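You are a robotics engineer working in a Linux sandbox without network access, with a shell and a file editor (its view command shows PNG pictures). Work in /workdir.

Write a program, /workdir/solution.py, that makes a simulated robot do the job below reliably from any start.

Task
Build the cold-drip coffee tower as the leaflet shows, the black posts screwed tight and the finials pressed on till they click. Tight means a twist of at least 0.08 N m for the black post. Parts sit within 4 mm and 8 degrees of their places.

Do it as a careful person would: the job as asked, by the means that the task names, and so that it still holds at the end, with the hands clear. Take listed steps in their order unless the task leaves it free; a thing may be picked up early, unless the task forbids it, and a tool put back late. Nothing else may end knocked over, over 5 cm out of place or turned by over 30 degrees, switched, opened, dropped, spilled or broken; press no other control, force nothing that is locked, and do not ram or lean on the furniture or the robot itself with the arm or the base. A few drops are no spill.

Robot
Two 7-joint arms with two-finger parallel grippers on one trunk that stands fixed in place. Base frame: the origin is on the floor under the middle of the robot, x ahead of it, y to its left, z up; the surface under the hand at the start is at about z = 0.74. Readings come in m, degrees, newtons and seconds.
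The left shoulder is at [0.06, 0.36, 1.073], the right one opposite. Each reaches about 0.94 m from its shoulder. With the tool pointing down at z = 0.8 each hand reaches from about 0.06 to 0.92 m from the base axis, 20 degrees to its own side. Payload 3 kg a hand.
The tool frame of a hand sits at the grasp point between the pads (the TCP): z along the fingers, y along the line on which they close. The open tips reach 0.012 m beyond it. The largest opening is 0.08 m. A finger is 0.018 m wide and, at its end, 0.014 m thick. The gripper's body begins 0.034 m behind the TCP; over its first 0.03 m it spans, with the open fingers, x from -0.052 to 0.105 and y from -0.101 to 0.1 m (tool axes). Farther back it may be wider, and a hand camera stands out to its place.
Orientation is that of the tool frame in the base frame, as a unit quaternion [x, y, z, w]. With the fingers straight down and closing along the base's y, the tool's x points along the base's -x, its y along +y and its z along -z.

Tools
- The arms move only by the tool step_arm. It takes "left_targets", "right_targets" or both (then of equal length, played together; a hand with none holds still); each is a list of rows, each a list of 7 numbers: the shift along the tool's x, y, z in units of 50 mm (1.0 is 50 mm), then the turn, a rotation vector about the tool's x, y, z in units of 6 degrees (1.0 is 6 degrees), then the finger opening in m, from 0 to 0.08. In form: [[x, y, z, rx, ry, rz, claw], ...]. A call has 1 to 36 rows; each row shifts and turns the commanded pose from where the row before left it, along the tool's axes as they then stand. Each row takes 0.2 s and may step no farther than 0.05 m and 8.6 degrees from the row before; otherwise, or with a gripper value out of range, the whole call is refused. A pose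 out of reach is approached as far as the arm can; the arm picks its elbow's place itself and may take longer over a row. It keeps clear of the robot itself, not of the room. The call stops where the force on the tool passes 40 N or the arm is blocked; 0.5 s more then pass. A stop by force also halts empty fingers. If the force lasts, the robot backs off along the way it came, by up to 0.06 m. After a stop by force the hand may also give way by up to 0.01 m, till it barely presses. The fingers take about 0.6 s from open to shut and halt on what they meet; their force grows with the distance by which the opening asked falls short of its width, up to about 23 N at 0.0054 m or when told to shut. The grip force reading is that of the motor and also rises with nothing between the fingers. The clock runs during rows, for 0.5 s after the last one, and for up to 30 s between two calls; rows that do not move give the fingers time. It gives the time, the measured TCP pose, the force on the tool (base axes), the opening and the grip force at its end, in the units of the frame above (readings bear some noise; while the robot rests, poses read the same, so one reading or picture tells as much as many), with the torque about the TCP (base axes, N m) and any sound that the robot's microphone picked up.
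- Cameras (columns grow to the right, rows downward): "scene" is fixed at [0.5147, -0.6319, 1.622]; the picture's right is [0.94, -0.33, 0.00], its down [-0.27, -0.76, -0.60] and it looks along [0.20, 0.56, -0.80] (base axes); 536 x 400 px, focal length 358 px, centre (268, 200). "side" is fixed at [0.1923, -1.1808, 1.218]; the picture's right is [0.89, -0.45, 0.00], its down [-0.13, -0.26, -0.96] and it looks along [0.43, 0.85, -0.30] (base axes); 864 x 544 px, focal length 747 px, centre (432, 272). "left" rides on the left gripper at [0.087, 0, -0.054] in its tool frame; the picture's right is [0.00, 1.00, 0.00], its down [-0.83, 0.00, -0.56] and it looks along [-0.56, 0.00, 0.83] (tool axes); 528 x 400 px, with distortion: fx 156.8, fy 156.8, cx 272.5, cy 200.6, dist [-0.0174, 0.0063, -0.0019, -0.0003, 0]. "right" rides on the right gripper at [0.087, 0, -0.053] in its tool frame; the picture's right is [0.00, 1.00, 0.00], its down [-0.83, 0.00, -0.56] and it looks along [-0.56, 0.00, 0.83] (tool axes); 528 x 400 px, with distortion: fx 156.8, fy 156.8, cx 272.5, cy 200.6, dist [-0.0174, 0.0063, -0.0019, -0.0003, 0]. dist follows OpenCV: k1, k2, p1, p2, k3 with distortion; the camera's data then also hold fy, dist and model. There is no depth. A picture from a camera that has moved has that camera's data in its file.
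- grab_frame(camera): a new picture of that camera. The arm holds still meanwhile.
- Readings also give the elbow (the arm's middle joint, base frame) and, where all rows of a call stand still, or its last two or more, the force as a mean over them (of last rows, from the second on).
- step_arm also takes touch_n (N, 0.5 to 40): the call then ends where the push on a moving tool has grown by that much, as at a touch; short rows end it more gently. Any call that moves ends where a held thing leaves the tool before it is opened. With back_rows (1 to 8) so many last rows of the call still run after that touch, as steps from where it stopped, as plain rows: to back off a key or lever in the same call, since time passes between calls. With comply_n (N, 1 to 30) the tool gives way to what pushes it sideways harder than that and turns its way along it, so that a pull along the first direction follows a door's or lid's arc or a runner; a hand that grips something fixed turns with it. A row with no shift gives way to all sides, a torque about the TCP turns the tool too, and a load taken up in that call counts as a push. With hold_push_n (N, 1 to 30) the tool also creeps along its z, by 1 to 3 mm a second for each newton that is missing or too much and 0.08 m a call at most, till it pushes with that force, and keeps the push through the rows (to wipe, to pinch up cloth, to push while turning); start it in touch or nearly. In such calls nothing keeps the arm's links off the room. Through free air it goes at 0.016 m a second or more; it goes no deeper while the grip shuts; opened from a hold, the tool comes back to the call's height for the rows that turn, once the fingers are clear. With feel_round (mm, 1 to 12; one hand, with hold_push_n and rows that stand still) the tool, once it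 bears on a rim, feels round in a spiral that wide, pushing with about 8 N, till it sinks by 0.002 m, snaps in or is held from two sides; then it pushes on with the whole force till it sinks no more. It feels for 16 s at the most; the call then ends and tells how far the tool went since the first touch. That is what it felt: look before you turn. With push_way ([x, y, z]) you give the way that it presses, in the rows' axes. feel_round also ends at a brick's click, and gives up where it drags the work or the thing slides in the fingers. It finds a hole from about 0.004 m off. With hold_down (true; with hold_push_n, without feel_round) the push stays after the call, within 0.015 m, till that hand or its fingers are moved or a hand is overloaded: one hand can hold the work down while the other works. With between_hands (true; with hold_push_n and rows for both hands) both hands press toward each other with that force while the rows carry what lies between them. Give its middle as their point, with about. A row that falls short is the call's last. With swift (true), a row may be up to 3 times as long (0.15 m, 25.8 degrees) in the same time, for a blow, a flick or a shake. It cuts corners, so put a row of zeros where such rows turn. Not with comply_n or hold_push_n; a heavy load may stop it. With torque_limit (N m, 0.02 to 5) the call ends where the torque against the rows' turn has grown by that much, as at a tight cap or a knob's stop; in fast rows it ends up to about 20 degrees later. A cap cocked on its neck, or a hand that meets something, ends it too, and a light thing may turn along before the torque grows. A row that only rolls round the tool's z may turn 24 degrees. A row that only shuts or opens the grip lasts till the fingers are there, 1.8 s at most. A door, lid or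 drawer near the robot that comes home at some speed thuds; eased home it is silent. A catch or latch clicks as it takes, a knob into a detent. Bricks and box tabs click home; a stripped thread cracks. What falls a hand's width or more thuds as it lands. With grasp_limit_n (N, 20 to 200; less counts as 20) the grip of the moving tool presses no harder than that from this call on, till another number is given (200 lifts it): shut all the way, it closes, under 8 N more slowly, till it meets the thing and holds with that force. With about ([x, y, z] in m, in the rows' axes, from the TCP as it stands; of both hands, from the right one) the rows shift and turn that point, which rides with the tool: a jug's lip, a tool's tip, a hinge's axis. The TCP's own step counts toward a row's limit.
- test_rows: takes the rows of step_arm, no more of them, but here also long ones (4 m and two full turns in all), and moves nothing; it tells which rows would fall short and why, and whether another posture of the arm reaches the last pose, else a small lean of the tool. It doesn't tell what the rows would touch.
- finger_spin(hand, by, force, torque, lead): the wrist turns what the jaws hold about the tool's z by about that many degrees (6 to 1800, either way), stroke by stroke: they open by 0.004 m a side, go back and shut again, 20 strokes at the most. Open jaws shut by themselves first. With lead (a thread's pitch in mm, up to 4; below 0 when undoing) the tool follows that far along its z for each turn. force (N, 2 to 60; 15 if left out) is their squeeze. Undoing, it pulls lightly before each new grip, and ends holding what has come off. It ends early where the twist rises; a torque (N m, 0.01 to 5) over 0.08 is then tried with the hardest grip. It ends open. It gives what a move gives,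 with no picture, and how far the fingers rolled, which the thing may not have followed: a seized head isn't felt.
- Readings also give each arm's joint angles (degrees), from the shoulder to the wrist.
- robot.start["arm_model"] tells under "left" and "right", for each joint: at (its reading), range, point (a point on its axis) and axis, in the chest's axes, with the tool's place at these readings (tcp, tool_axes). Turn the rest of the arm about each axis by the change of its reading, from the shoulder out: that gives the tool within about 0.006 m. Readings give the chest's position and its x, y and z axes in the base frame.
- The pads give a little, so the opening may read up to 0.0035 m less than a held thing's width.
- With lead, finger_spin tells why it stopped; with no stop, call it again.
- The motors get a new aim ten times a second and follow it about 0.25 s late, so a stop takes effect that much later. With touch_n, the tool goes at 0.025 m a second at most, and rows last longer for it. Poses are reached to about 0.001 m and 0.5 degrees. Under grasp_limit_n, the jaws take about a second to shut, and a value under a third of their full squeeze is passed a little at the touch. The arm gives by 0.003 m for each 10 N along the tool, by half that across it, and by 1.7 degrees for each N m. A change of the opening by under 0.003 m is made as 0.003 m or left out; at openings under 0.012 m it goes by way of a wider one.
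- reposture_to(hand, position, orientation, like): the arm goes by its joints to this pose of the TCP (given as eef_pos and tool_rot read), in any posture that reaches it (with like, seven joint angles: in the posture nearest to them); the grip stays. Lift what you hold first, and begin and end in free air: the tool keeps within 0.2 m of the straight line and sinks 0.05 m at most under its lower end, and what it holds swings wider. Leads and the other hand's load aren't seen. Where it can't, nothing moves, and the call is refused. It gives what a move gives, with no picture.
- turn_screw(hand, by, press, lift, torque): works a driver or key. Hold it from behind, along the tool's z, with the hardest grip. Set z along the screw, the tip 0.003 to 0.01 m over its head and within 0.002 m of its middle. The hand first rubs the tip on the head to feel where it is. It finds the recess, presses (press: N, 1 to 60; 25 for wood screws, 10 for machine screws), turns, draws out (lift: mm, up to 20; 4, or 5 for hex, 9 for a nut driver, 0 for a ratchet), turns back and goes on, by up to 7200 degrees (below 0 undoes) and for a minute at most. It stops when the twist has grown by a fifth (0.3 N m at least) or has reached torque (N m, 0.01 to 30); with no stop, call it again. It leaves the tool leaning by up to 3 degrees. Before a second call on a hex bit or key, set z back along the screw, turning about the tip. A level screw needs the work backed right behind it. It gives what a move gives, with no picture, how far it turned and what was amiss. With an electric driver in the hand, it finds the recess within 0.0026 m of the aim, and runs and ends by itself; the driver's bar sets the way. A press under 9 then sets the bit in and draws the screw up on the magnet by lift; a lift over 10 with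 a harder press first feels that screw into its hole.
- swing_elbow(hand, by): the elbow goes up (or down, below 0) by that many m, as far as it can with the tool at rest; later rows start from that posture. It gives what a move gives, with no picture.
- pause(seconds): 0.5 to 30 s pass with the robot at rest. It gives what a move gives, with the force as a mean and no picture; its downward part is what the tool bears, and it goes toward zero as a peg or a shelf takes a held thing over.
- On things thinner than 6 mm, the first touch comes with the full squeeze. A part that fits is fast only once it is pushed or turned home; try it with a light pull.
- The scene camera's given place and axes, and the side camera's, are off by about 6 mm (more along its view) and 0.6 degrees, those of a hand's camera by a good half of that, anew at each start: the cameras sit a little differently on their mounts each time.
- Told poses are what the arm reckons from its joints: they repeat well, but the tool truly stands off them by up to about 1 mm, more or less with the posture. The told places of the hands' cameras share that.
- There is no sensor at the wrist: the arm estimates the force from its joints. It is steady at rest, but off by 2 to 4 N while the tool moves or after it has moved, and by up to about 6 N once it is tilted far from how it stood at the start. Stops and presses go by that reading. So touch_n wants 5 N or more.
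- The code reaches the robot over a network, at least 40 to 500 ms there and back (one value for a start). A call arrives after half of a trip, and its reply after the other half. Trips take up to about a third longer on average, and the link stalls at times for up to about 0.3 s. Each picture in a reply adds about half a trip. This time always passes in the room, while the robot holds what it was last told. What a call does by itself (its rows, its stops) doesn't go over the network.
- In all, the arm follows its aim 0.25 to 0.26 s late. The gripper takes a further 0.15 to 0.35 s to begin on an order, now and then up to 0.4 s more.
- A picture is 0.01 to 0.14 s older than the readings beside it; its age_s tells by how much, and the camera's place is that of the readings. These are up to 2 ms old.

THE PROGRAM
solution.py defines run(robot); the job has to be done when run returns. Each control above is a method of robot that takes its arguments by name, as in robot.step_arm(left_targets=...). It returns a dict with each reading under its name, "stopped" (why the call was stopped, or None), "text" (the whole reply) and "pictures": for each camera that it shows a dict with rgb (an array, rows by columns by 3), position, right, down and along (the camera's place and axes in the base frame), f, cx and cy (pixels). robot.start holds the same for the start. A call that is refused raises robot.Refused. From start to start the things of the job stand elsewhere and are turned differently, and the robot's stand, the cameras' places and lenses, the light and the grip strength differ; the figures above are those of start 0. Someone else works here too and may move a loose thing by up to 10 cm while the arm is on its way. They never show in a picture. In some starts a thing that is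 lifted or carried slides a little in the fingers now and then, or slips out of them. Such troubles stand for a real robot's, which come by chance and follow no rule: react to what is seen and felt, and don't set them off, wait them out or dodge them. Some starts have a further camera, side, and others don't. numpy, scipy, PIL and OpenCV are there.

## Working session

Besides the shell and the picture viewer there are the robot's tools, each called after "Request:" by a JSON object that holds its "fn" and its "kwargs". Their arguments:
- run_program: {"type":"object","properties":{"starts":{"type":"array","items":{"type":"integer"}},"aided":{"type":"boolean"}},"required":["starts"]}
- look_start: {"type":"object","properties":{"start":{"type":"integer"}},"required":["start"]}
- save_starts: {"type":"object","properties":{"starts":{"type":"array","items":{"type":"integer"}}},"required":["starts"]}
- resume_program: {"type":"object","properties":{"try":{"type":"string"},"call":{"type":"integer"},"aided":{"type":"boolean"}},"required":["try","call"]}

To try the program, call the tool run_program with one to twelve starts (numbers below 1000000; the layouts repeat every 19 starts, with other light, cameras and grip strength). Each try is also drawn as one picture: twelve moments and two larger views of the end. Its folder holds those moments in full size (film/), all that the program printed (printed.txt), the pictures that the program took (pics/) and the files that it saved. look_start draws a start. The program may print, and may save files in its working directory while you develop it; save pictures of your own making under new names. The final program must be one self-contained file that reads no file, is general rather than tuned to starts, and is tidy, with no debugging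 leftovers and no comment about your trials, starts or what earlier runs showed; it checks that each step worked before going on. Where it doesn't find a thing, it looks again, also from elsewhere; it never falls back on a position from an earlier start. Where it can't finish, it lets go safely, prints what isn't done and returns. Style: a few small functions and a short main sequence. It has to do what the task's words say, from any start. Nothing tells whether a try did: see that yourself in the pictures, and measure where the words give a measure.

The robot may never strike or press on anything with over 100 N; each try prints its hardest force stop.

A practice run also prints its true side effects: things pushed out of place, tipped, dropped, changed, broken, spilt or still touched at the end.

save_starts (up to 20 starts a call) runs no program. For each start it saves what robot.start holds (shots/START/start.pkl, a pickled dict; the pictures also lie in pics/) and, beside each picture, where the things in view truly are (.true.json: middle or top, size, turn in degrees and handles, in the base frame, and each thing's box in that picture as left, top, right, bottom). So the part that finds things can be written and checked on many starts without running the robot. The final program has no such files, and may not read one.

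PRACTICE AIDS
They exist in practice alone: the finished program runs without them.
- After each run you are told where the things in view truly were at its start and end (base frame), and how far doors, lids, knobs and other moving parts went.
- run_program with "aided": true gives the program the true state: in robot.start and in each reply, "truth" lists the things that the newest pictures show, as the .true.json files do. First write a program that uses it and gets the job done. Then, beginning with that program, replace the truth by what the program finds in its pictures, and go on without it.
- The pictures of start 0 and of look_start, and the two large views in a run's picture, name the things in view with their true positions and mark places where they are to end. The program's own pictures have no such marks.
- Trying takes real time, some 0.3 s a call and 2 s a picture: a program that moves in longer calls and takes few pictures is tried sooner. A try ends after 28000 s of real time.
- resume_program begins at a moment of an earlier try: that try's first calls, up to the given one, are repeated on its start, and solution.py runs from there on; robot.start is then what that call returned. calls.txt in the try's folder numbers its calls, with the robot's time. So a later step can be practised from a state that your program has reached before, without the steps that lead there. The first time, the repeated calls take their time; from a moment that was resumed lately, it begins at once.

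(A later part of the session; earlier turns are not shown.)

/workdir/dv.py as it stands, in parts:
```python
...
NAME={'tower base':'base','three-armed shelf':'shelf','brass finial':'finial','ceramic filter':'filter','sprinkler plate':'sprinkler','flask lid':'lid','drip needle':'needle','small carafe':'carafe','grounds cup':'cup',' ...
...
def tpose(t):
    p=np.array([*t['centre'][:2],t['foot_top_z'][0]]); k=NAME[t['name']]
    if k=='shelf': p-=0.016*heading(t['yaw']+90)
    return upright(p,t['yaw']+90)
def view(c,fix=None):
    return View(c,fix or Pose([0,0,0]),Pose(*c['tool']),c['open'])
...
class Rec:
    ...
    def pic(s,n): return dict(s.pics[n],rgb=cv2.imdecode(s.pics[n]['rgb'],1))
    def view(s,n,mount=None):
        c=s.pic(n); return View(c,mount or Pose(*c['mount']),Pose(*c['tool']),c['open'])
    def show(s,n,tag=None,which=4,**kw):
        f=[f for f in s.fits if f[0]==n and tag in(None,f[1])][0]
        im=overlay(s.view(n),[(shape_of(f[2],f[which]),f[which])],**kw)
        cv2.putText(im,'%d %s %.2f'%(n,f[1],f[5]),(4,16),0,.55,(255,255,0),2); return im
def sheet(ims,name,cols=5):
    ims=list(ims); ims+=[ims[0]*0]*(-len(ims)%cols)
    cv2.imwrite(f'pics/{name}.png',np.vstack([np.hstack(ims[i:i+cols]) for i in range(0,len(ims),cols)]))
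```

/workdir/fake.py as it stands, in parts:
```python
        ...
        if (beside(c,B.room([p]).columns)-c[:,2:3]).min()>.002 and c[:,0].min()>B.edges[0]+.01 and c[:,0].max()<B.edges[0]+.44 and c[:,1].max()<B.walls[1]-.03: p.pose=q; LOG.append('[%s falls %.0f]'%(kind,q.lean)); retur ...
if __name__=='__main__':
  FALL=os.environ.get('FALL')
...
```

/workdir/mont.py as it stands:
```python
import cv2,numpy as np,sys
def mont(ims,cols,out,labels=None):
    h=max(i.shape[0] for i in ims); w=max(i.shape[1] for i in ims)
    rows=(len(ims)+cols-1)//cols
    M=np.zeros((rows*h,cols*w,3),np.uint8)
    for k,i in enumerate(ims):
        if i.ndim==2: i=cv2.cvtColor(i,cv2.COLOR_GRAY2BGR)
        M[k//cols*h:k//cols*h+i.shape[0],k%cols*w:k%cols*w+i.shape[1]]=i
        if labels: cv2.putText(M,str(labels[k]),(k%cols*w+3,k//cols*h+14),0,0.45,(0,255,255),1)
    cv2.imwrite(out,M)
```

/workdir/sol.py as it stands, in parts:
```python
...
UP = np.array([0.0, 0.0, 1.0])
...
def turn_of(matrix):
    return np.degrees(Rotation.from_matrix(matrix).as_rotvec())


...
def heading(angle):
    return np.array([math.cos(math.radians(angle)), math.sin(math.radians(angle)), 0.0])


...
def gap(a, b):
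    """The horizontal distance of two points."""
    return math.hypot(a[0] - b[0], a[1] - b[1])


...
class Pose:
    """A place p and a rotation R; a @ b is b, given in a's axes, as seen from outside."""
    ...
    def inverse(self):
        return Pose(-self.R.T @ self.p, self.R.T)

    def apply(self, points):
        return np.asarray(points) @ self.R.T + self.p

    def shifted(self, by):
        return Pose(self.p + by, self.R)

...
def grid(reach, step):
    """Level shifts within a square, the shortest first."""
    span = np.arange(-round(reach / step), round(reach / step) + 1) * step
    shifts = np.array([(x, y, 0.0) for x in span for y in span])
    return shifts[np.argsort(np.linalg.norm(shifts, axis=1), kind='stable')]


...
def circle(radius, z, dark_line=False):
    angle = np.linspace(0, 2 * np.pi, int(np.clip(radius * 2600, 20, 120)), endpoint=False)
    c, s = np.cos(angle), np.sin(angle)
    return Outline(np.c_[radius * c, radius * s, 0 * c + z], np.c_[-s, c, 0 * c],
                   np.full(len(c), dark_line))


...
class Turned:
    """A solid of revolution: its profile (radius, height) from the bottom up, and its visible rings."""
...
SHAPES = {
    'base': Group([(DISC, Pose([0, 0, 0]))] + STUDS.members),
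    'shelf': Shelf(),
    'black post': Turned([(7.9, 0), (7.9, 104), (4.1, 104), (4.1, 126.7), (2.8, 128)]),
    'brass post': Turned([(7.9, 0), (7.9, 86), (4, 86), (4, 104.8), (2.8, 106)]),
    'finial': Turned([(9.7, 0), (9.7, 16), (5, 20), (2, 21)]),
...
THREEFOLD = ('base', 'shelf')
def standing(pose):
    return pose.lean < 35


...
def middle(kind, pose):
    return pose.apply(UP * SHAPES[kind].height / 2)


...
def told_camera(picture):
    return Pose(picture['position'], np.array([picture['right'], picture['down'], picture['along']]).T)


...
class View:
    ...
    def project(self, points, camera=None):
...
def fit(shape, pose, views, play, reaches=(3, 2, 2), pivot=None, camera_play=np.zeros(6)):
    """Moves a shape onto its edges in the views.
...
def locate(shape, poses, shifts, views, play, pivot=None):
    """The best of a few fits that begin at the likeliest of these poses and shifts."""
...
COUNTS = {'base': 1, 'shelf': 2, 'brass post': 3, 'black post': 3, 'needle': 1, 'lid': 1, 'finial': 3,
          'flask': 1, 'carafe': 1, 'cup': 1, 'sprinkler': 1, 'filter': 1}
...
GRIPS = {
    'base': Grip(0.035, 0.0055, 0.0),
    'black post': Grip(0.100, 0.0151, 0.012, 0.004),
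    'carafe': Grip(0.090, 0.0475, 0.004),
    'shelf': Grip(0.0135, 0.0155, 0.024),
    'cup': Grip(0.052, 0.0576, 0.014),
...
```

```bash
cd /workdir && cat > t20.py <<'EOF'
from dv import *
import sys
def mk(R,n,model,M):
    v=R.view(n,Pose([0,0,0])); c=R.pics[n]
    if model=='tool': v.camera=Pose(*c['tool'])@R.nom[c['side']]
    if model=='camb': v.camera=v.camera.shifted(-R.b[c['side']])
    v.camera=v.camera@M; return v
res={m:[] for m in('told','tool','camb')}
for run in sys.argv[1:]:
  R=Rec(run); R.nom={};R.b={}
  for side in('left','right'):
    P=[c for c in R.pics[:20] if c['side']==side]; T=[Pose(*c['tool']) for c in P]; C=[told_camera(c) for c in P]
    s=np.linalg.lstsq(np.vstack([np.c_[t.R,np.eye(3)[:,:2]] for t in T]),np.hstack([c.p-t.p for c,t in zip(C,T)]),rcond=None)[0]
    R.b[side]=np.r_[s[3:],0]; R.nom[side]=Pose(s[:3],Rotation.from_matrix([t.R.T@c.R for c,t in zip(C,T)]).mean().as_matrix())
  for model in res:
    M={}
    for f in [f for f in R.fits if f[1]=='calib'][:2]:
        side=R.pics[f[0]]['side']; vs=[mk(R,n,model,Pose([0,0,0])) for n in range(f[0]-4,f[0]+1)]
        r=fit(SHAPES[f[2]],f[4],vs,[0.005,0.005,0.0003,0,0,3],(8,6,4,3,2,2,2),camera_play=[0.003,0.003,0.004,0.5,0.5,0.5]); M[side]=r.camera
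        t=min([t for t in R.pics[f[0]]['truth'] if NAME[t['name']]==f[2]],key=lambda t:gap(t['centre'],f[4].p))
        print(run,model,side,'sup %.2f'%r.support,r.camera.p*1e3,turn_of(r.camera.R),'err',(r.pose.p-tpose(t).p)*1e3,'b',R.b[side]*1e3)
    for a,b in zip(R.fits,R.fits[1:]):
        if a[1]=='take' and b[1]=='gripped' and standing(a[4]):
            side=R.pics[a[0]]['side']; k=a[2]; play=[.003,.003,0,0,0,3*(k in THREEFOLD)]
            fa,fb=[locate(SHAPES[k],[a[4]],grid(.006,.0006),[mk(R,n,model,M[side])],play) for n in(a[0],b[0])]
            T=Pose(*R.pics[b[0]]['tool']); gp=UP*GRIPS[k].height-(heading(0)*0.0324 if k=='shelf' else 0)
            res[model].append((k,(T.R.T@(fb.pose.p-fa.pose.p))[0]*1e3,(T.inverse().apply(fb.pose.p))[1]*1e3))
for m,r in res.items():
    print(m)
    for k in COUNTS:
        x=np.array([q[1:] for q in r if q[0]==k])
        if len(x): print('   %-11s n%2d dx mean %.2f sd %.2f max %.1f| y mean %.2f sd %.2f'%(k,len(x),x[:,0].mean(),x[:,0].std(),np.abs(x[:,0]).max(),np.mean(x[:,1] if k!='shelf' else abs(x[:,1])),np.std(x[:,1] if k!='shelf' else abs(x[:,1]))))
EOF
OMP_NUM_THREADS=1 python t20.py 013_start{57,59,61,64,66,67,68}
```

```text
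013_start57 told right sup 0.84 [-0.66  0.42  4.5 ] [-0.29  0.06  0.07] err [1.21 3.06 0.04] b [1.22 1.77 0.  ]
013_start57 told left sup 0.87 [-2.46  0.72  7.97] [-0.05 -0.13  0.  ] err [ 0.51 -1.87  0.07] b [ 0.48 -0.75  0.  ]
013_start57 tool right sup 0.84 [-0.57  0.17  4.37] [-0.36  0.08  0.09] err [-0.27  1.84  0.04] b [1.22 1.77 0.  ]
013_start57 tool left sup 0.87 [-1.86  1.26  7.97] [ 0.11 -0.22 -0.1 ] err [-0.08 -0.63  0.07] b [ 0.48 -0.75  0.  ]
013_start57 camb right sup 0.84 [-0.66  0.42  4.5 ] [-0.29  0.06  0.07] err [-0.01  1.29  0.04] b [1.22 1.77 0.  ]
013_start57 camb left sup 0.87 [-2.46  0.72  7.97] [-0.05 -0.13  0.  ] err [ 0.03 -1.12  0.07] b [ 0.48 -0.75  0.  ]
013_start59 told right sup 0.81 [-0.9   1.51 -0.43] [-0.23  0.14  0.13] err [ 0.68  0.43 -0.02] b [1.93 0.13 0.  ]
013_start59 told left sup 0.79 [ 0.94 -0.15 -1.01] [-0.2  -0.02 -0.08] err [-0.62 -1.38 -0.01] b [-0.32 -0.82  0.  ]
013_start59 tool right sup 0.80 [-1.8   2.29 -0.1 ] [-0.06  0.3   0.31] err [-0.77  0.51 -0.03] b [1.93 0.13 0.  ]
013_start59 tool left sup 0.79 [ 0.76 -0.07 -0.98] [-0.19  0.03 -0.03] err [ 0.05 -0.48 -0.01] b [-0.32 -0.82  0.  ]
013_start59 camb right sup 0.81 [-0.9   1.51 -0.43] [-0.23  0.14  0.14] err [-1.25  0.3  -0.02] b [1.93 0.13 0.  ]
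013_start59 camb left sup 0.79 [ 0.94 -0.15 -1.01] [-0.2  -0.02 -0.08] err [-0.3  -0.56 -0.01] b [-0.32 -0.82  0.  ]
013_start61 told right sup 0.81 [ 1.14 -1.58  2.05] [-0.07  0.03 -0.04] err [0.8  1.82 0.03] b [0.87 1.44 0.  ]
013_start61 told left sup 0.83 [ 2.21  3.17 -1.81] [-0.53  0.01 -0.08] err [-0.19 -0.78 -0.05] b [ 0.66 -0.63  0.  ]
013_start61 tool right sup 0.82 [ 1.51 -1.32  2.05] [-0.03 -0.08 -0.13] err [0.24 0.28 0.03] b [0.87 1.44 0.  ]
013_start61 tool left sup 0.82 [ 2.18  3.96 -1.65] [-0.37  0.03 -0.05] err [-0.54 -0.3  -0.06] b [ 0.66 -0.63  0.  ]
013_start61 camb right sup 0.81 [ 1.14 -1.58  2.05] [-0.07  0.02 -0.04] err [-0.07  0.38  0.03] b [0.87 1.44 0.  ]
013_start61 camb left sup 0.83 [ 2.21  3.17 -1.81] [-0.53  0.01 -0.08] err [-0.84 -0.15 -0.05] b [ 0.66 -0.63  0.  ]
013_start64 told right sup 0.81 [ 2.08 -0.7  -0.51] [ 0.02  0.12 -0.03] err [-0.63 -1.39  0.  ] b [-1.06 -0.95  0.  ]
013_start64 told left sup 0.86 [-1.25 -0.92 -0.89] [-0.    0.37  0.35] err [-0.35  0.1   0.  ] b [-0.09  0.65  0.  ]
013_start64 tool right sup 0.80 [ 2.35 -1.75 -0.56] [-0.21  0.07 -0.08] err [ 0.48 -0.24  0.01] b [-1.06 -0.95  0.  ]
013_start64 tool left sup 0.86 [-0.48 -0.4  -0.94] [0.1  0.25 0.19] err [-0.25 -0.4   0.  ] b [-0.09  0.65  0.  ]
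013_start64 camb right sup 0.81 [ 2.08 -0.71 -0.51] [ 0.02  0.12 -0.03] err [ 0.43 -0.43  0.  ] b [-1.06 -0.95  0.  ]
013_start64 camb left sup 0.86 [-1.26 -0.92 -0.89] [-0.    0.38  0.35] err [-0.26 -0.55  0.  ] b [-0.09  0.65  0.  ]
013_start66 told right sup 0.84 [ 3.84  0.29 -3.42] [-0.27  0.07 -0.08] err [-1.64  0.85 -0.04] b [-1.57  1.29  0.  ]
013_start66 told left sup 0.78 [ 2.82  0.52 -1.5 ] [ 0.12 -0.14 -0.25] err [ 0.58 -0.7  -0.02] b [1.01 0.47 0.  ]
013_start66 tool right sup 0.86 [ 3.63  0.6  -3.45] [-0.19  0.11 -0.09] err [-0.12 -0.67 -0.04] b [-1.57  1.29  0.  ]
013_start66 tool left sup 0.76 [ 2.89  1.81 -1.38] [ 0.37 -0.16 -0.23] err [-0.35 -1.14 -0.03] b [1.01 0.47 0.  ]
013_start66 camb right sup 0.84 [ 3.85  0.29 -3.42] [-0.27  0.07 -0.08] err [-0.07 -0.45 -0.04] b [-1.57  1.29  0.  ]
013_start66 camb left sup 0.78 [ 2.82  0.52 -1.5 ] [ 0.12 -0.14 -0.25] err [-0.43 -1.17 -0.02] b [1.01 0.47 0.  ]
013_start67 told right sup 0.83 [ 0.6  -0.04  4.34] [-0.02 -0.2  -0.15] err [ 2.4  -1.16  0.04] b [ 1.77 -0.69  0.  ]
013_start67 told left sup 0.88 [-0.27 -3.41 -0.82] [-0.31  0.37  0.29] err [-0.86 -0.63  0.02] b [-0.83 -0.75  0.  ]
013_start67 tool right sup 0.80 [ 0.24 -1.26  4.47] [-0.22 -0.11 -0.04] err [ 0.71 -0.42  0.05] b [ 1.77 -0.69  0.  ]
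013_start67 tool left sup 0.88 [-0.38 -3.27 -0.88] [-0.29  0.41  0.29] err [-0.39  0.13  0.03] b [-0.83 -0.75  0.  ]
013_start67 camb right sup 0.83 [ 0.59 -0.04  4.34] [-0.01 -0.2  -0.15] err [ 0.63 -0.47  0.04] b [ 1.77 -0.69  0.  ]
013_start67 camb left sup 0.88 [-0.27 -3.41 -0.82] [-0.31  0.37  0.29] err [-0.03  0.12  0.02] b [-0.83 -0.75  0.  ]
013_start68 told right sup 0.84 [0.15 0.88 1.56] [-0.54 -0.27 -0.18] err [-0.56  0.06  0.  ] b [-1.38  1.05  0.  ]
013_start68 told left sup 0.85 [ 2.27  1.02 -3.14] [-0.16  0.25  0.07] err [ 1.71  0.92 -0.04] b [0.83 0.44 0.  ]
013_start68 tool right sup 0.80 [-0.72  0.94  1.66] [-0.53 -0.06 -0.04] err [ 0.63 -0.61  0.  ] b [-1.38  1.05  0.  ]
013_start68 tool left sup 0.85 [ 2.39  1.93 -3.16] [0.05 0.24 0.08] err [ 0.61  0.93 -0.04] b [0.83 0.44 0.  ]
013_start68 camb right sup 0.84 [0.15 0.88 1.56] [-0.54 -0.27 -0.18] err [ 0.83 -0.98  0.  ] b [-1.38  1.05  0.  ]
013_start68 camb left sup 0.85 [ 2.27  1.02 -3.14] [-0.16  0.25  0.07] err [ 0.88  0.48 -0.04] b [0.83 0.44 0.  ]
told
   shelf       n14 dx mean 0.18 sd 0.72 max 1.5| y mean 32.18 sd 0.90
   brass post  n21 dx mean -0.12 sd 0.39 max 0.9| y mean -0.04 sd 0.54
   black post  n21 dx mean -0.07 sd 0.23 max 0.6| y mean 0.01 sd 0.52
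   needle      n 3 dx mean -0.19 sd 0.59 max 0.8| y mean 0.40 sd 0.77
   lid         n 3 dx mean -0.58 sd 0.17 max 0.8| y mean 0.95 sd 0.58
   finial      n23 dx mean -1.46 sd 1.57 max 5.6| y mean 0.08 sd 1.68
   flask       n 3 dx mean -0.30 sd 0.06 max 0.4| y mean 0.88 sd 0.46
   carafe      n 9 dx mean -0.06 sd 0.32 max 0.5| y mean 0.60 sd 0.96
   cup         n 8 dx mean -0.90 sd 0.91 max 3.1| y mean 0.27 sd 1.24
   sprinkler   n 7 dx mean -0.77 sd 0.49 max 1.8| y mean 1.44 sd 0.58
   filter      n 8 dx mean -0.54 sd 0.42 max 1.2| y mean 0.61 sd 1.03
tool
   shelf       n14 dx mean 0.16 sd 0.93 max 2.6| y mean 31.90 sd 0.52
   brass post  n21 dx mean 0.02 sd 0.40 max 1.2| y mean 0.23 sd 0.38
   black post  n21 dx mean 0.02 sd 0.31 max 0.6| y mean 0.34 sd 0.49
   needle      n 3 dx mean -1.06 sd 0.59 max 1.9| y mean -0.82 sd 0.47
   lid         n 3 dx mean -0.38 sd 0.54 max 1.1| y mean 0.34 sd 0.16
   finial      n23 dx mean -1.95 sd 1.83 max 6.4| y mean -0.25 sd 1.06
   flask       n 3 dx mean -0.17 sd 0.09 max 0.3| y mean 0.06 sd 0.36
   carafe      n 9 dx mean 0.19 sd 0.42 max 1.1| y mean 0.14 sd 0.52
   cup         n 8 dx mean -0.92 sd 0.61 max 1.6| y mean -0.06 sd 0.53
   sprinkler   n 7 dx mean -0.38 sd 0.42 max 1.3| y mean -0.02 sd 0.39
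   filter      n 8 dx mean -0.47 sd 0.74 max 1.8| y mean -0.19 sd 0.29
camb
   shelf       n14 dx mean -0.09 sd 1.52 max 5.1| y mean 31.85 sd 0.64
   brass post  n21 dx mean -0.13 sd 0.34 max 0.7| y mean 0.02 sd 0.52
   black post  n21 dx mean -0.08 sd 0.22 max 0.5| y mean 0.11 sd 0.59
   needle      n 3 dx mean -0.19 sd 0.56 max 0.7| y mean -0.47 sd 0.07
   lid         n 3 dx mean -0.57 sd 0.15 max 0.8| y mean 0.37 sd 0.42
   finial      n23 dx mean -2.10 sd 1.29 max 5.7| y mean 0.03 sd 1.28
   flask       n 3 dx mean -0.29 sd 0.06 max 0.4| y mean 0.20 sd 0.54
   carafe      n 9 dx mean -0.06 sd 0.32 max 0.5| y mean 0.35 sd 0.54
   cup         n 8 dx mean -0.68 sd 0.38 max 1.1| y mean 0.28 sd 0.28
   sprinkler   n 7 dx mean -0.77 sd 0.49 max 1.8| y mean 0.20 sd 0.32
   filter      n 8 dx mean -0.56 sd 0.49 max 1.5| y mean 0.02 sd 0.42
```

```bash
cd /workdir && cat > t21.py <<'EOF'
from dv import *
R=Rec('013_start68'); print([t for t in R.pics[93]['truth'] if 'finial' in t['name']])
ims=[]
for run,ns in (('013_start68',(89,93,97,94)),('013_start57',(72,74,77,78))):
    R=Rec(run)
    for n in ns:
        v=R.view(n); f=[f for f in R.fits if f[0]==n][0]; c=v.project(middle('finial',f[4])).astype(int)
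        im=R.pic(n)['rgb'][c[1]-28:c[1]+28,c[0]-24:c[0]+24,::-1]; ims.append(cv2.resize((255*(im/255)**.7).astype(np.uint8),None,fx=8,fy=8,interpolation=cv2.INTER_LANCZOS4))
R=Rec('012_start100')
for s in range(100,110):
    R=Rec(f'012_start{s}')
    for d in R.R['drops']:
        d=d if isinstance(d,dict) else None
        if d and d['kind']=='finial' and len(ims)<12:
            t=d['truth']; t=t if isinstance(t,dict) else None
            if t and t['tilt']>60:
                n=d['pics'][1]-1; v=R.view(n); c=v.project(np.array(t['centre'])).astype(int); print(s,t['tilt'],t['centre'])
                im=R.pic(n)['rgb'][c[1]-21:c[1]+21,c[0]-18:c[0]+18,::-1]; ims.append(cv2.resize((255*(im/255)**.7).astype(np.uint8),(384,448),interpolation=cv2.INTER_LANCZOS4))
sheet(ims,'a',4)
EOF
python t21.py; python -c "
from dv import *
R=Rec('012_start100'); print(R.R['drops'][0])"|cut -c1-600
```

```text
[{'name': 'brass finial', 'centre': [0.692, -0.334, 0.751], 'size': [0.02, 0.02, 0.021], 'yaw': -146.0, 'tilt': 0, 'foot_top_z': [0.74, 0.761]}]
101 85 [0.698, -0.148, 0.75]
{'kind': 'finial', 'origin': array([ 0.44, -0.21,  0.74]), 'truth': {'name': 'brass finial', 'centre': [0.474, -0.188, 0.75], 'size': [0.02, 0.02, 0.021], 'yaw': -102.0, 'tilt': 0, 'foot_top_z': [0.74, 0.761]}, 'pics': (11, 16), 'all': [{'name': 'tower base', 'centre': [0.681, -0.071, 0.756], 'size': [0.168, 0.168, 0.032], 'yaw': -91.0, 'tilt': 0, 'foot_top_z': [0.74, 0.772]}, {'name': 'three-armed shelf', 'centre': [0.467, 0.164, 0.745], 'size': [0.136, 0.122, 0.01], 'yaw': 75.0, 'tilt': 0, 'foot_top_z': [0.74, 0.75]}, {'name': 'three-armed shelf', 'centre': [0.751, 0.109, 0.745], 'size': [0.
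```

View /workdir/pics/a.png

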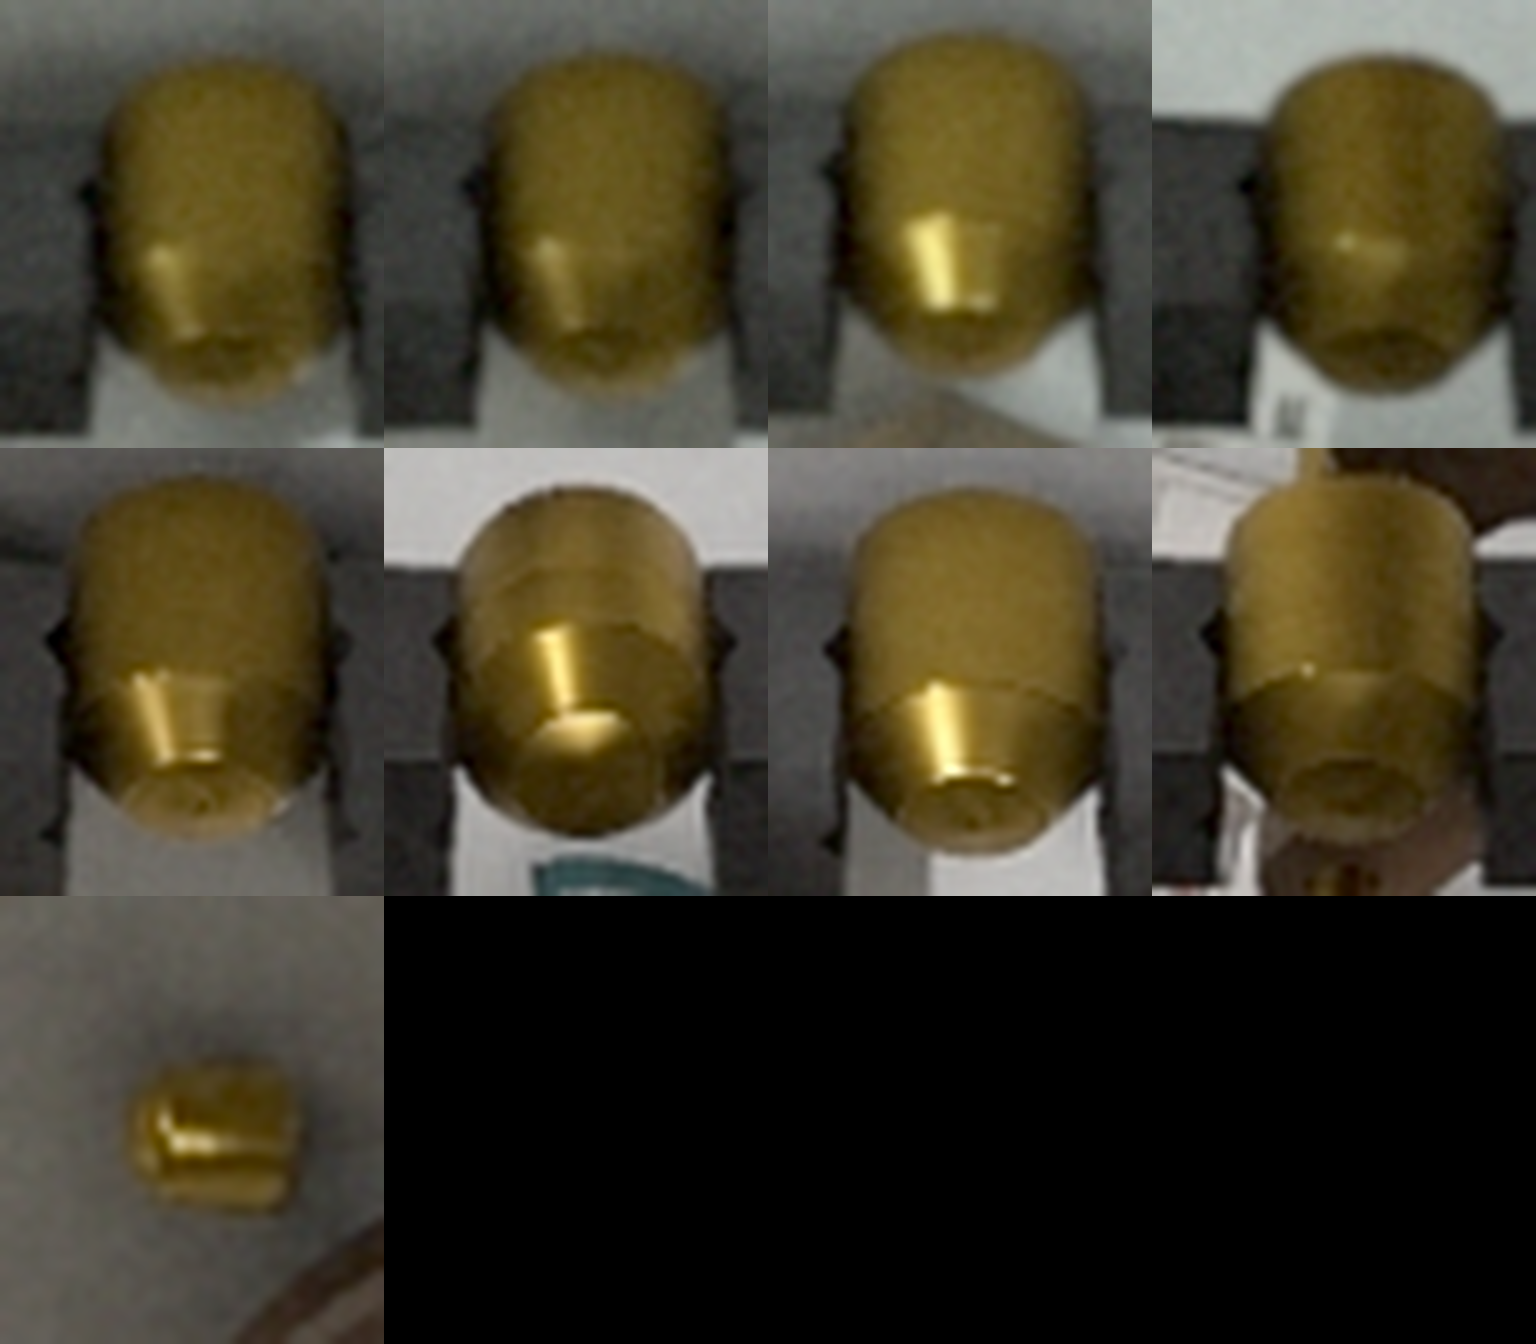

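```bash
cd /workdir && cat > t22.py <<'EOF'
from dv import *
import sys
def prep(run):
  R=Rec(run); R.b={}; R.M={}
  for f in [f for f in R.fits if f[1]=='calib'][:2]:
    side=R.pics[f[0]]['side']
    P=[c for c in R.pics[:f[0]+1] if c['side']==side]; T=[Pose(*c['tool']) for c in P]; C=[told_camera(c) for c in P]
    s=np.linalg.lstsq(np.vstack([np.c_[t.R,np.eye(3)[:,:2]] for t in T]),np.hstack([c.p-t.p for c,t in zip(C,T)]),rcond=None)[0]
    R.b[side]=np.r_[s[3:],0]
  def v(n):
    w=R.view(n); w.camera=w.camera.shifted(-R.b[R.pics[n]['side']]); return w
  R.v=v; return R
if __name__=='__main__':
  ims=[]
  for s in(57,59,61,64,66,67,68):
    R=prep(f'013_start{s}')
    for n in [f[0] for f in R.fits if f[1]=='gripped' and f[2] in('finial',)][:1]+[f[0] for f in R.fits if f[1]=='take' and f[2] in('finial',)][:1]:
        v=R.v(n); op=R.pics[n]['open']; c=v.project(v.tool.apply([0,op/2+.004,0.004])); z=9; M=np.array([[z,0,200-z*c[0]],[0,z,200-z*c[1]]])
        im=cv2.warpAffine((255*(R.pic(n)['rgb'][...,::-1]/255)**.6).astype(np.uint8),M,(400,400),flags=cv2.INTER_CUBIC)
        for x in(-.009,.009):
            for y in(0,.014):
                for zz in(.012,0):
                    u=v.project(v.tool.apply([x,op/2+y,zz]))*z+M[:,2]; cv2.circle(im,tuple(u.astype(int).tolist()),2,(0,255,0) if zz else (0,0,255),-1)
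        cv2.putText(im,str(s),(4,20),0,.7,(255,255,0),2); ims.append(im)
  sheet(ims,'a',4)
EOF
python t22.py
```

```text
(no output)
```

View /workdir/pics/a.png

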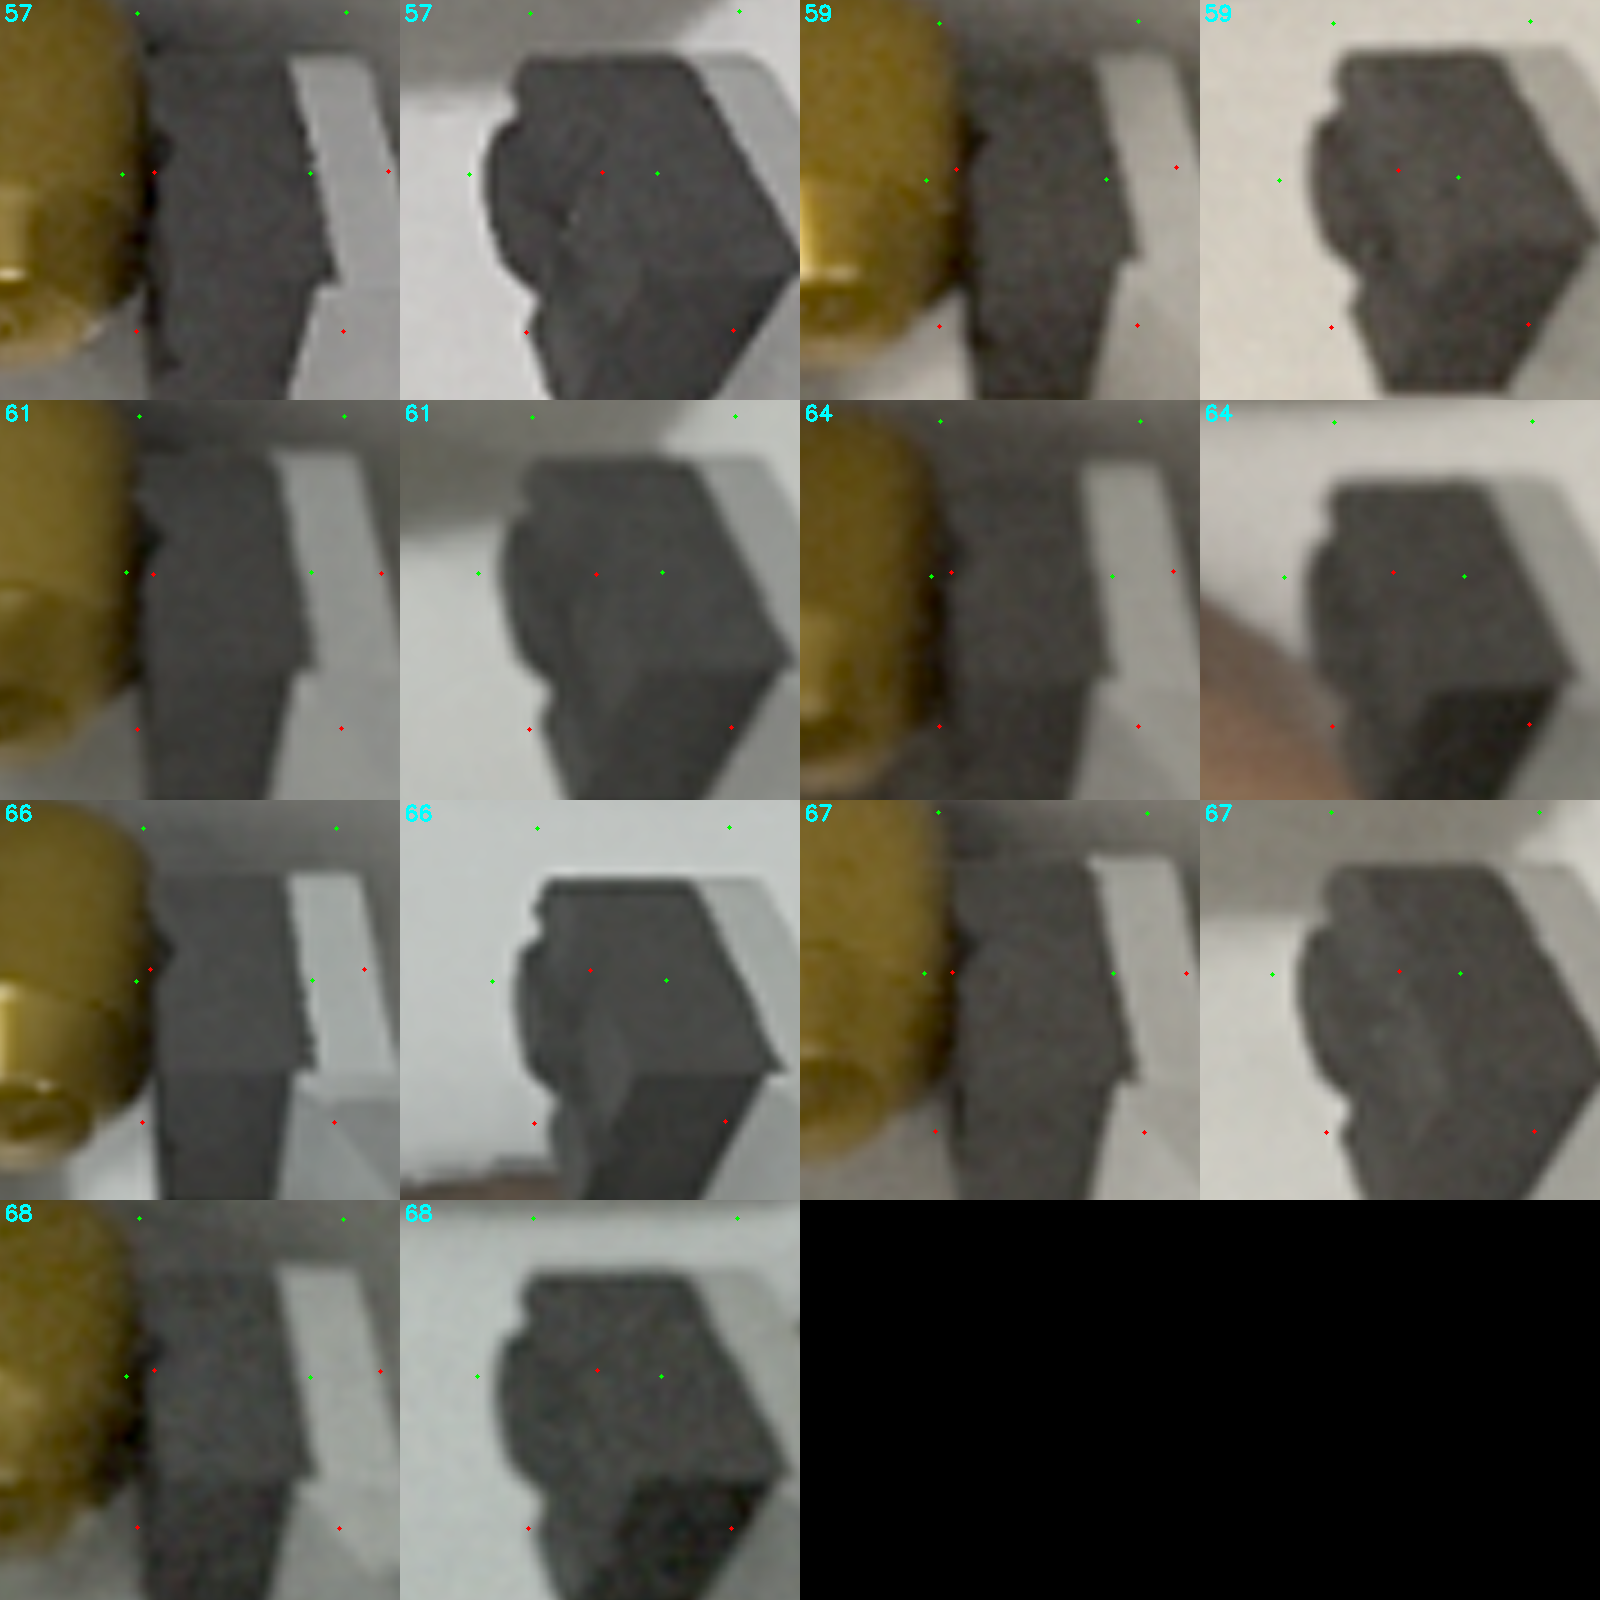

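```bash
cd /workdir && cat > t23.py <<'EOF'
from t22 import *
out=[]
for s in(57,59,61,64,66,67,68):
    R=prep(f'013_start{s}')
    for a,b in zip(R.fits,R.fits[1:]):
        if a[1]=='take' and b[1]=='gripped' and standing(a[4]):
            k=a[2]; play=[.003,.003,0,0,0,3*(k in THREEFOLD)]; T=Pose(*R.pics[b[0]]['tool']); row=[]
            for n in(a[0],b[0]):
                f=locate(SHAPES[k],[a[4]],grid(.006,.0006),[R.v(n)],play); c=[tpose(t) for t in R.pics[n]['truth'] if NAME[t['name']]==k and gap(tpose(t).p,f.pose.p)<.01]
                row+=list((T.R.T@(f.pose.p-c[0].p))[:2]*1e3) if c else [np.nan]*2
            out.append((s,k,row))
for k in COUNTS:
    x=np.array([r for s,q,r in out if q==k])
    if len(x): print('%-11s n%2d take'%(k,np.isfinite(x[:,0]).sum()),np.nanmean(x[:,:2],0),np.nanstd(x[:,:2],0),'gripped',np.nanmean(x[:,2:],0),np.nanstd(x[:,2:],0))
for s,k,r in out:
    if k=='finial' and np.isfinite(r[0]): print(s,np.array(r))
ims=[]
for s,ns in((68,(98,99,100,101)),(57,(88,89,90,91)),(67,(77,78,80,81))):
    R=Rec(f'013_start{s}'); ims+=[R.show(n,half=60,size=400) if R.fits[[f[0] for f in R.fits].index(n)][1]=='held' else R.show(n,'check',half=60,size=400) for n in ns]
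sheet(ims,'a',4)
EOF
OMP_NUM_THREADS=1 python t23.py 2>/dev/null
```

```text
shelf       n14 take [ 0.26 -0.24] [0.62 0.67] gripped [ 0.15 -0.32] [0.95 0.67]
brass post  n21 take [ 0.06 -0.18] [0.58 0.72] gripped [-0.03 -0.  ] [0.73 0.68]
black post  n14 take [ 0.33 -0.15] [0.73 0.75] gripped [ 0.3  -0.01] [0.82 0.75]
needle      n 3 take [0.81 0.05] [0.34 0.97] gripped [0.6  0.71] [0.63 0.74]
lid         n 3 take [-0.99 -0.21] [0.09 0.18] gripped [-1.43  0.1 ] [0.38 0.29]
finial      n 7 take [-1.11  0.17] [0.61 0.52] gripped [-2.83  0.28] [1.55 1.13]
flask       n 3 take [0.16 0.5 ] [0.37 0.42] gripped [0.11 0.54] [0.44 0.25]
carafe      n 9 take [-0.27  0.38] [0.52 0.41] gripped [-0.19  0.44] [0.33 0.8 ]
cup         n 8 take [-0.15  0.02] [0.55 0.54] gripped [-1.36  0.17] [1.19 0.52]
sprinkler   n 7 take [-0.93  0.22] [0.98 0.51] gripped [-1.82  0.2 ] [0.98 0.72]
filter      n 8 take [-0.59  0.34] [0.56 0.83] gripped [-1.09  0.23] [0.76 0.67]
57 [-1.37  0.87 -1.14 -0.75]
59 [-0.17  1.06 -4.44  1.7 ]
61 [-0.91 -0.09 -2.52 -0.33]
64 [-0.77 -0.1  -0.93  2.37]
66 [-0.86 -0.15 -2.99 -0.31]
68 [-1.46 -0.39 -2.26 -0.48]
68 [-2.24 -0.03 -5.52 -0.23]
```

View /workdir/pics/a.png

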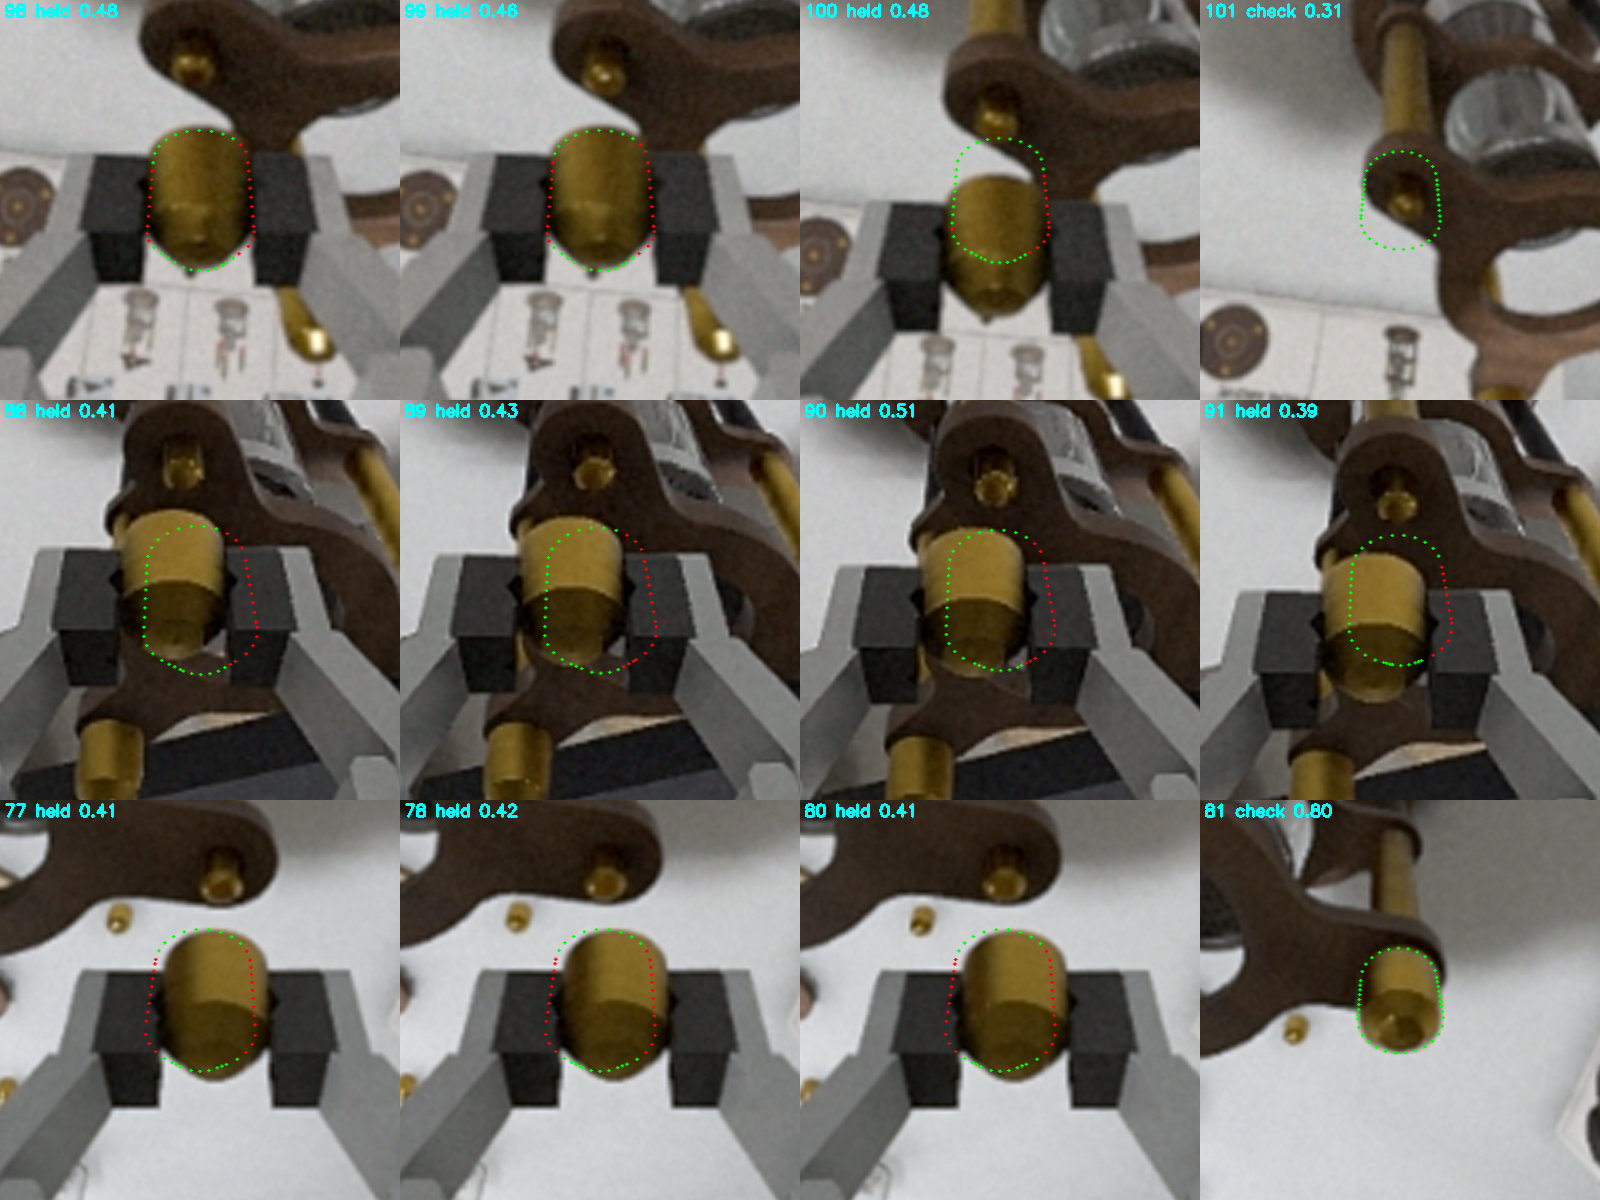

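```bash
cd /workdir && cat > t24.py <<'EOF'
from t22 import *
from scipy.optimize import minimize
import sol
kind=sys.argv[1]; D=[]
for s in(57,59,61,64,66,67,68):
    R=prep(f'013_start{s}')
    for a,b in zip(R.fits,R.fits[1:]):
        if a[1]=='take' and b[1]=='gripped' and standing(a[4]) and a[2]==kind:
            va,vb=R.v(a[0]),R.v(b[0]); vb.free[2:318,2:-2]=1
            p=a[4].shifted(-R.b['right']); c=[tpose(t) for t in R.pics[a[0]]['truth'] if NAME[t['name']]==kind and gap(tpose(t).p,p.p)<.01]
            D.append((va,vb,p,c))
MK={'finial':(lambda x:Turned([(x[0],0),(x[1],x[2]),(x[3],x[4]),(0.5,x[5])]),[9.7,9.7,16,5,20,21]),
 'lid':(lambda x:Turned([(21,0),(21,x[0]),(x[1],x[0]),(x[1],x[2]),(x[3],x[4])],rings=[(4.5,x[5])]),[6,28,15,27,16,15]),
 'sprinkler':(lambda x:Turned([(x[0],0),(x[0],x[1]),(x[2],x[1]),(x[2],x[3])],rings=[(x[4],x[5])]),[24.5,6,28.6,15,23.8,15])}
mk,x0=MK[kind]
def ev(x,show=False):
    sh=mk(x); out=[]
    for va,vb,p,c in D:
        fa=fit(sh,p,[va],[.003,.003,0,0,0,0]); fb=fit(sh,fa.pose,[vb],[.003,.003,0,0,0,0])
        out.append([fa.support,fb.support,(vb.tool.R.T@(fb.pose.p-fa.pose.p))[0]*1e3,(vb.tool.R.T@(fa.pose.p-c[0].p))[0]*1e3 if c else np.nan])
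    o=np.array(out)
    if show: print(np.array(x),np.nanmean(o,0),np.nanstd(o,0),flush=True)
    return -o[:,:2].mean()+.03*abs(o[:,2].mean())
x=np.array(x0,float); best=ev(x,1)
for step in(1,.5,.5,.25):
    for i in range(len(x)):
        for d in(step,-step):
            while True:
                y=x.copy(); y[i]+=d
                if kind=='finial' and y[5]<=y[4]: break
                e=ev(y)
                if e<best-1e-3: x,best=y,e
                else: break
    ev(x,1)
EOF
export OMP_NUM_THREADS=1; (python t24.py lid > f1.txt 2>&1;  python t24.py sprinkler >> f1.txt 2>&1) & python t24.py finial; wait; cat f1.txt
```

```text
[ 9.7  9.7 16.   5.  20.  21. ] [ 0.78  0.48 -0.72 -1.1 ] [0.11 0.05 0.79 0.58]
[ 9.7  9.7 16.   7.  20.  21. ] [ 0.78  0.56 -0.99 -0.93] [0.12 0.06 0.62 0.55]
[ 9.7  9.7 16.   6.5 20.  21. ] [ 0.8   0.56 -1.02 -1.02] [0.11 0.08 0.6  0.59]
[ 9.7  9.7 15.5  6.5 20.  21. ] [ 0.81  0.55 -0.9  -1.07] [0.11 0.08 0.63 0.61]
[ 9.95  9.7  15.5   6.5  20.   21.  ] [ 0.8   0.59 -0.95 -1.31] [0.12 0.07 0.56 0.59]
[ 6. 28. 15. 27. 16. 15.] [ 0.9   0.64 -0.76 -1.  ] [0.03 0.01 0.14 0.1 ]
[ 5. 28. 15. 27. 16. 15.] [ 0.89  0.74 -0.98 -1.26] [0.03 0.05 0.26 0.11]
[ 5. 28. 15. 27. 16. 15.] [ 0.89  0.74 -0.98 -1.26] [0.03 0.05 0.26 0.11]
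[ 5. 28. 15. 27. 16. 15.] [ 0.89  0.74 -0.98 -1.26] [0.03 0.05 0.26 0.11]
[ 4.75 28.   15.   27.   16.   15.  ] [ 0.89  0.75 -1.03 -1.3 ] [0.03 0.05 0.28 0.13]
[24.5  6.  28.6 15.  23.8 15. ] [ 0.71  0.59 -0.76 -0.93] [0.05 0.04 0.48 0.98]
[23.5  5.  28.6 15.  23.8 15. ] [ 0.73  0.67 -0.74 -1.03] [0.07 0.07 0.5  0.96]
[24.   5.  28.6 15.  23.8 15. ] [ 0.73  0.67 -0.71 -1.03] [0.07 0.07 0.51 0.96]
[24.   5.  28.6 15.  23.8 15. ] [ 0.73  0.67 -0.71 -1.03] [0.07 0.07 0.51 0.96]
[24.    5.   28.6  15.25 23.8  15.  ] [ 0.72  0.68 -0.67 -0.93] [0.06 0.08 0.45 0.94]
```

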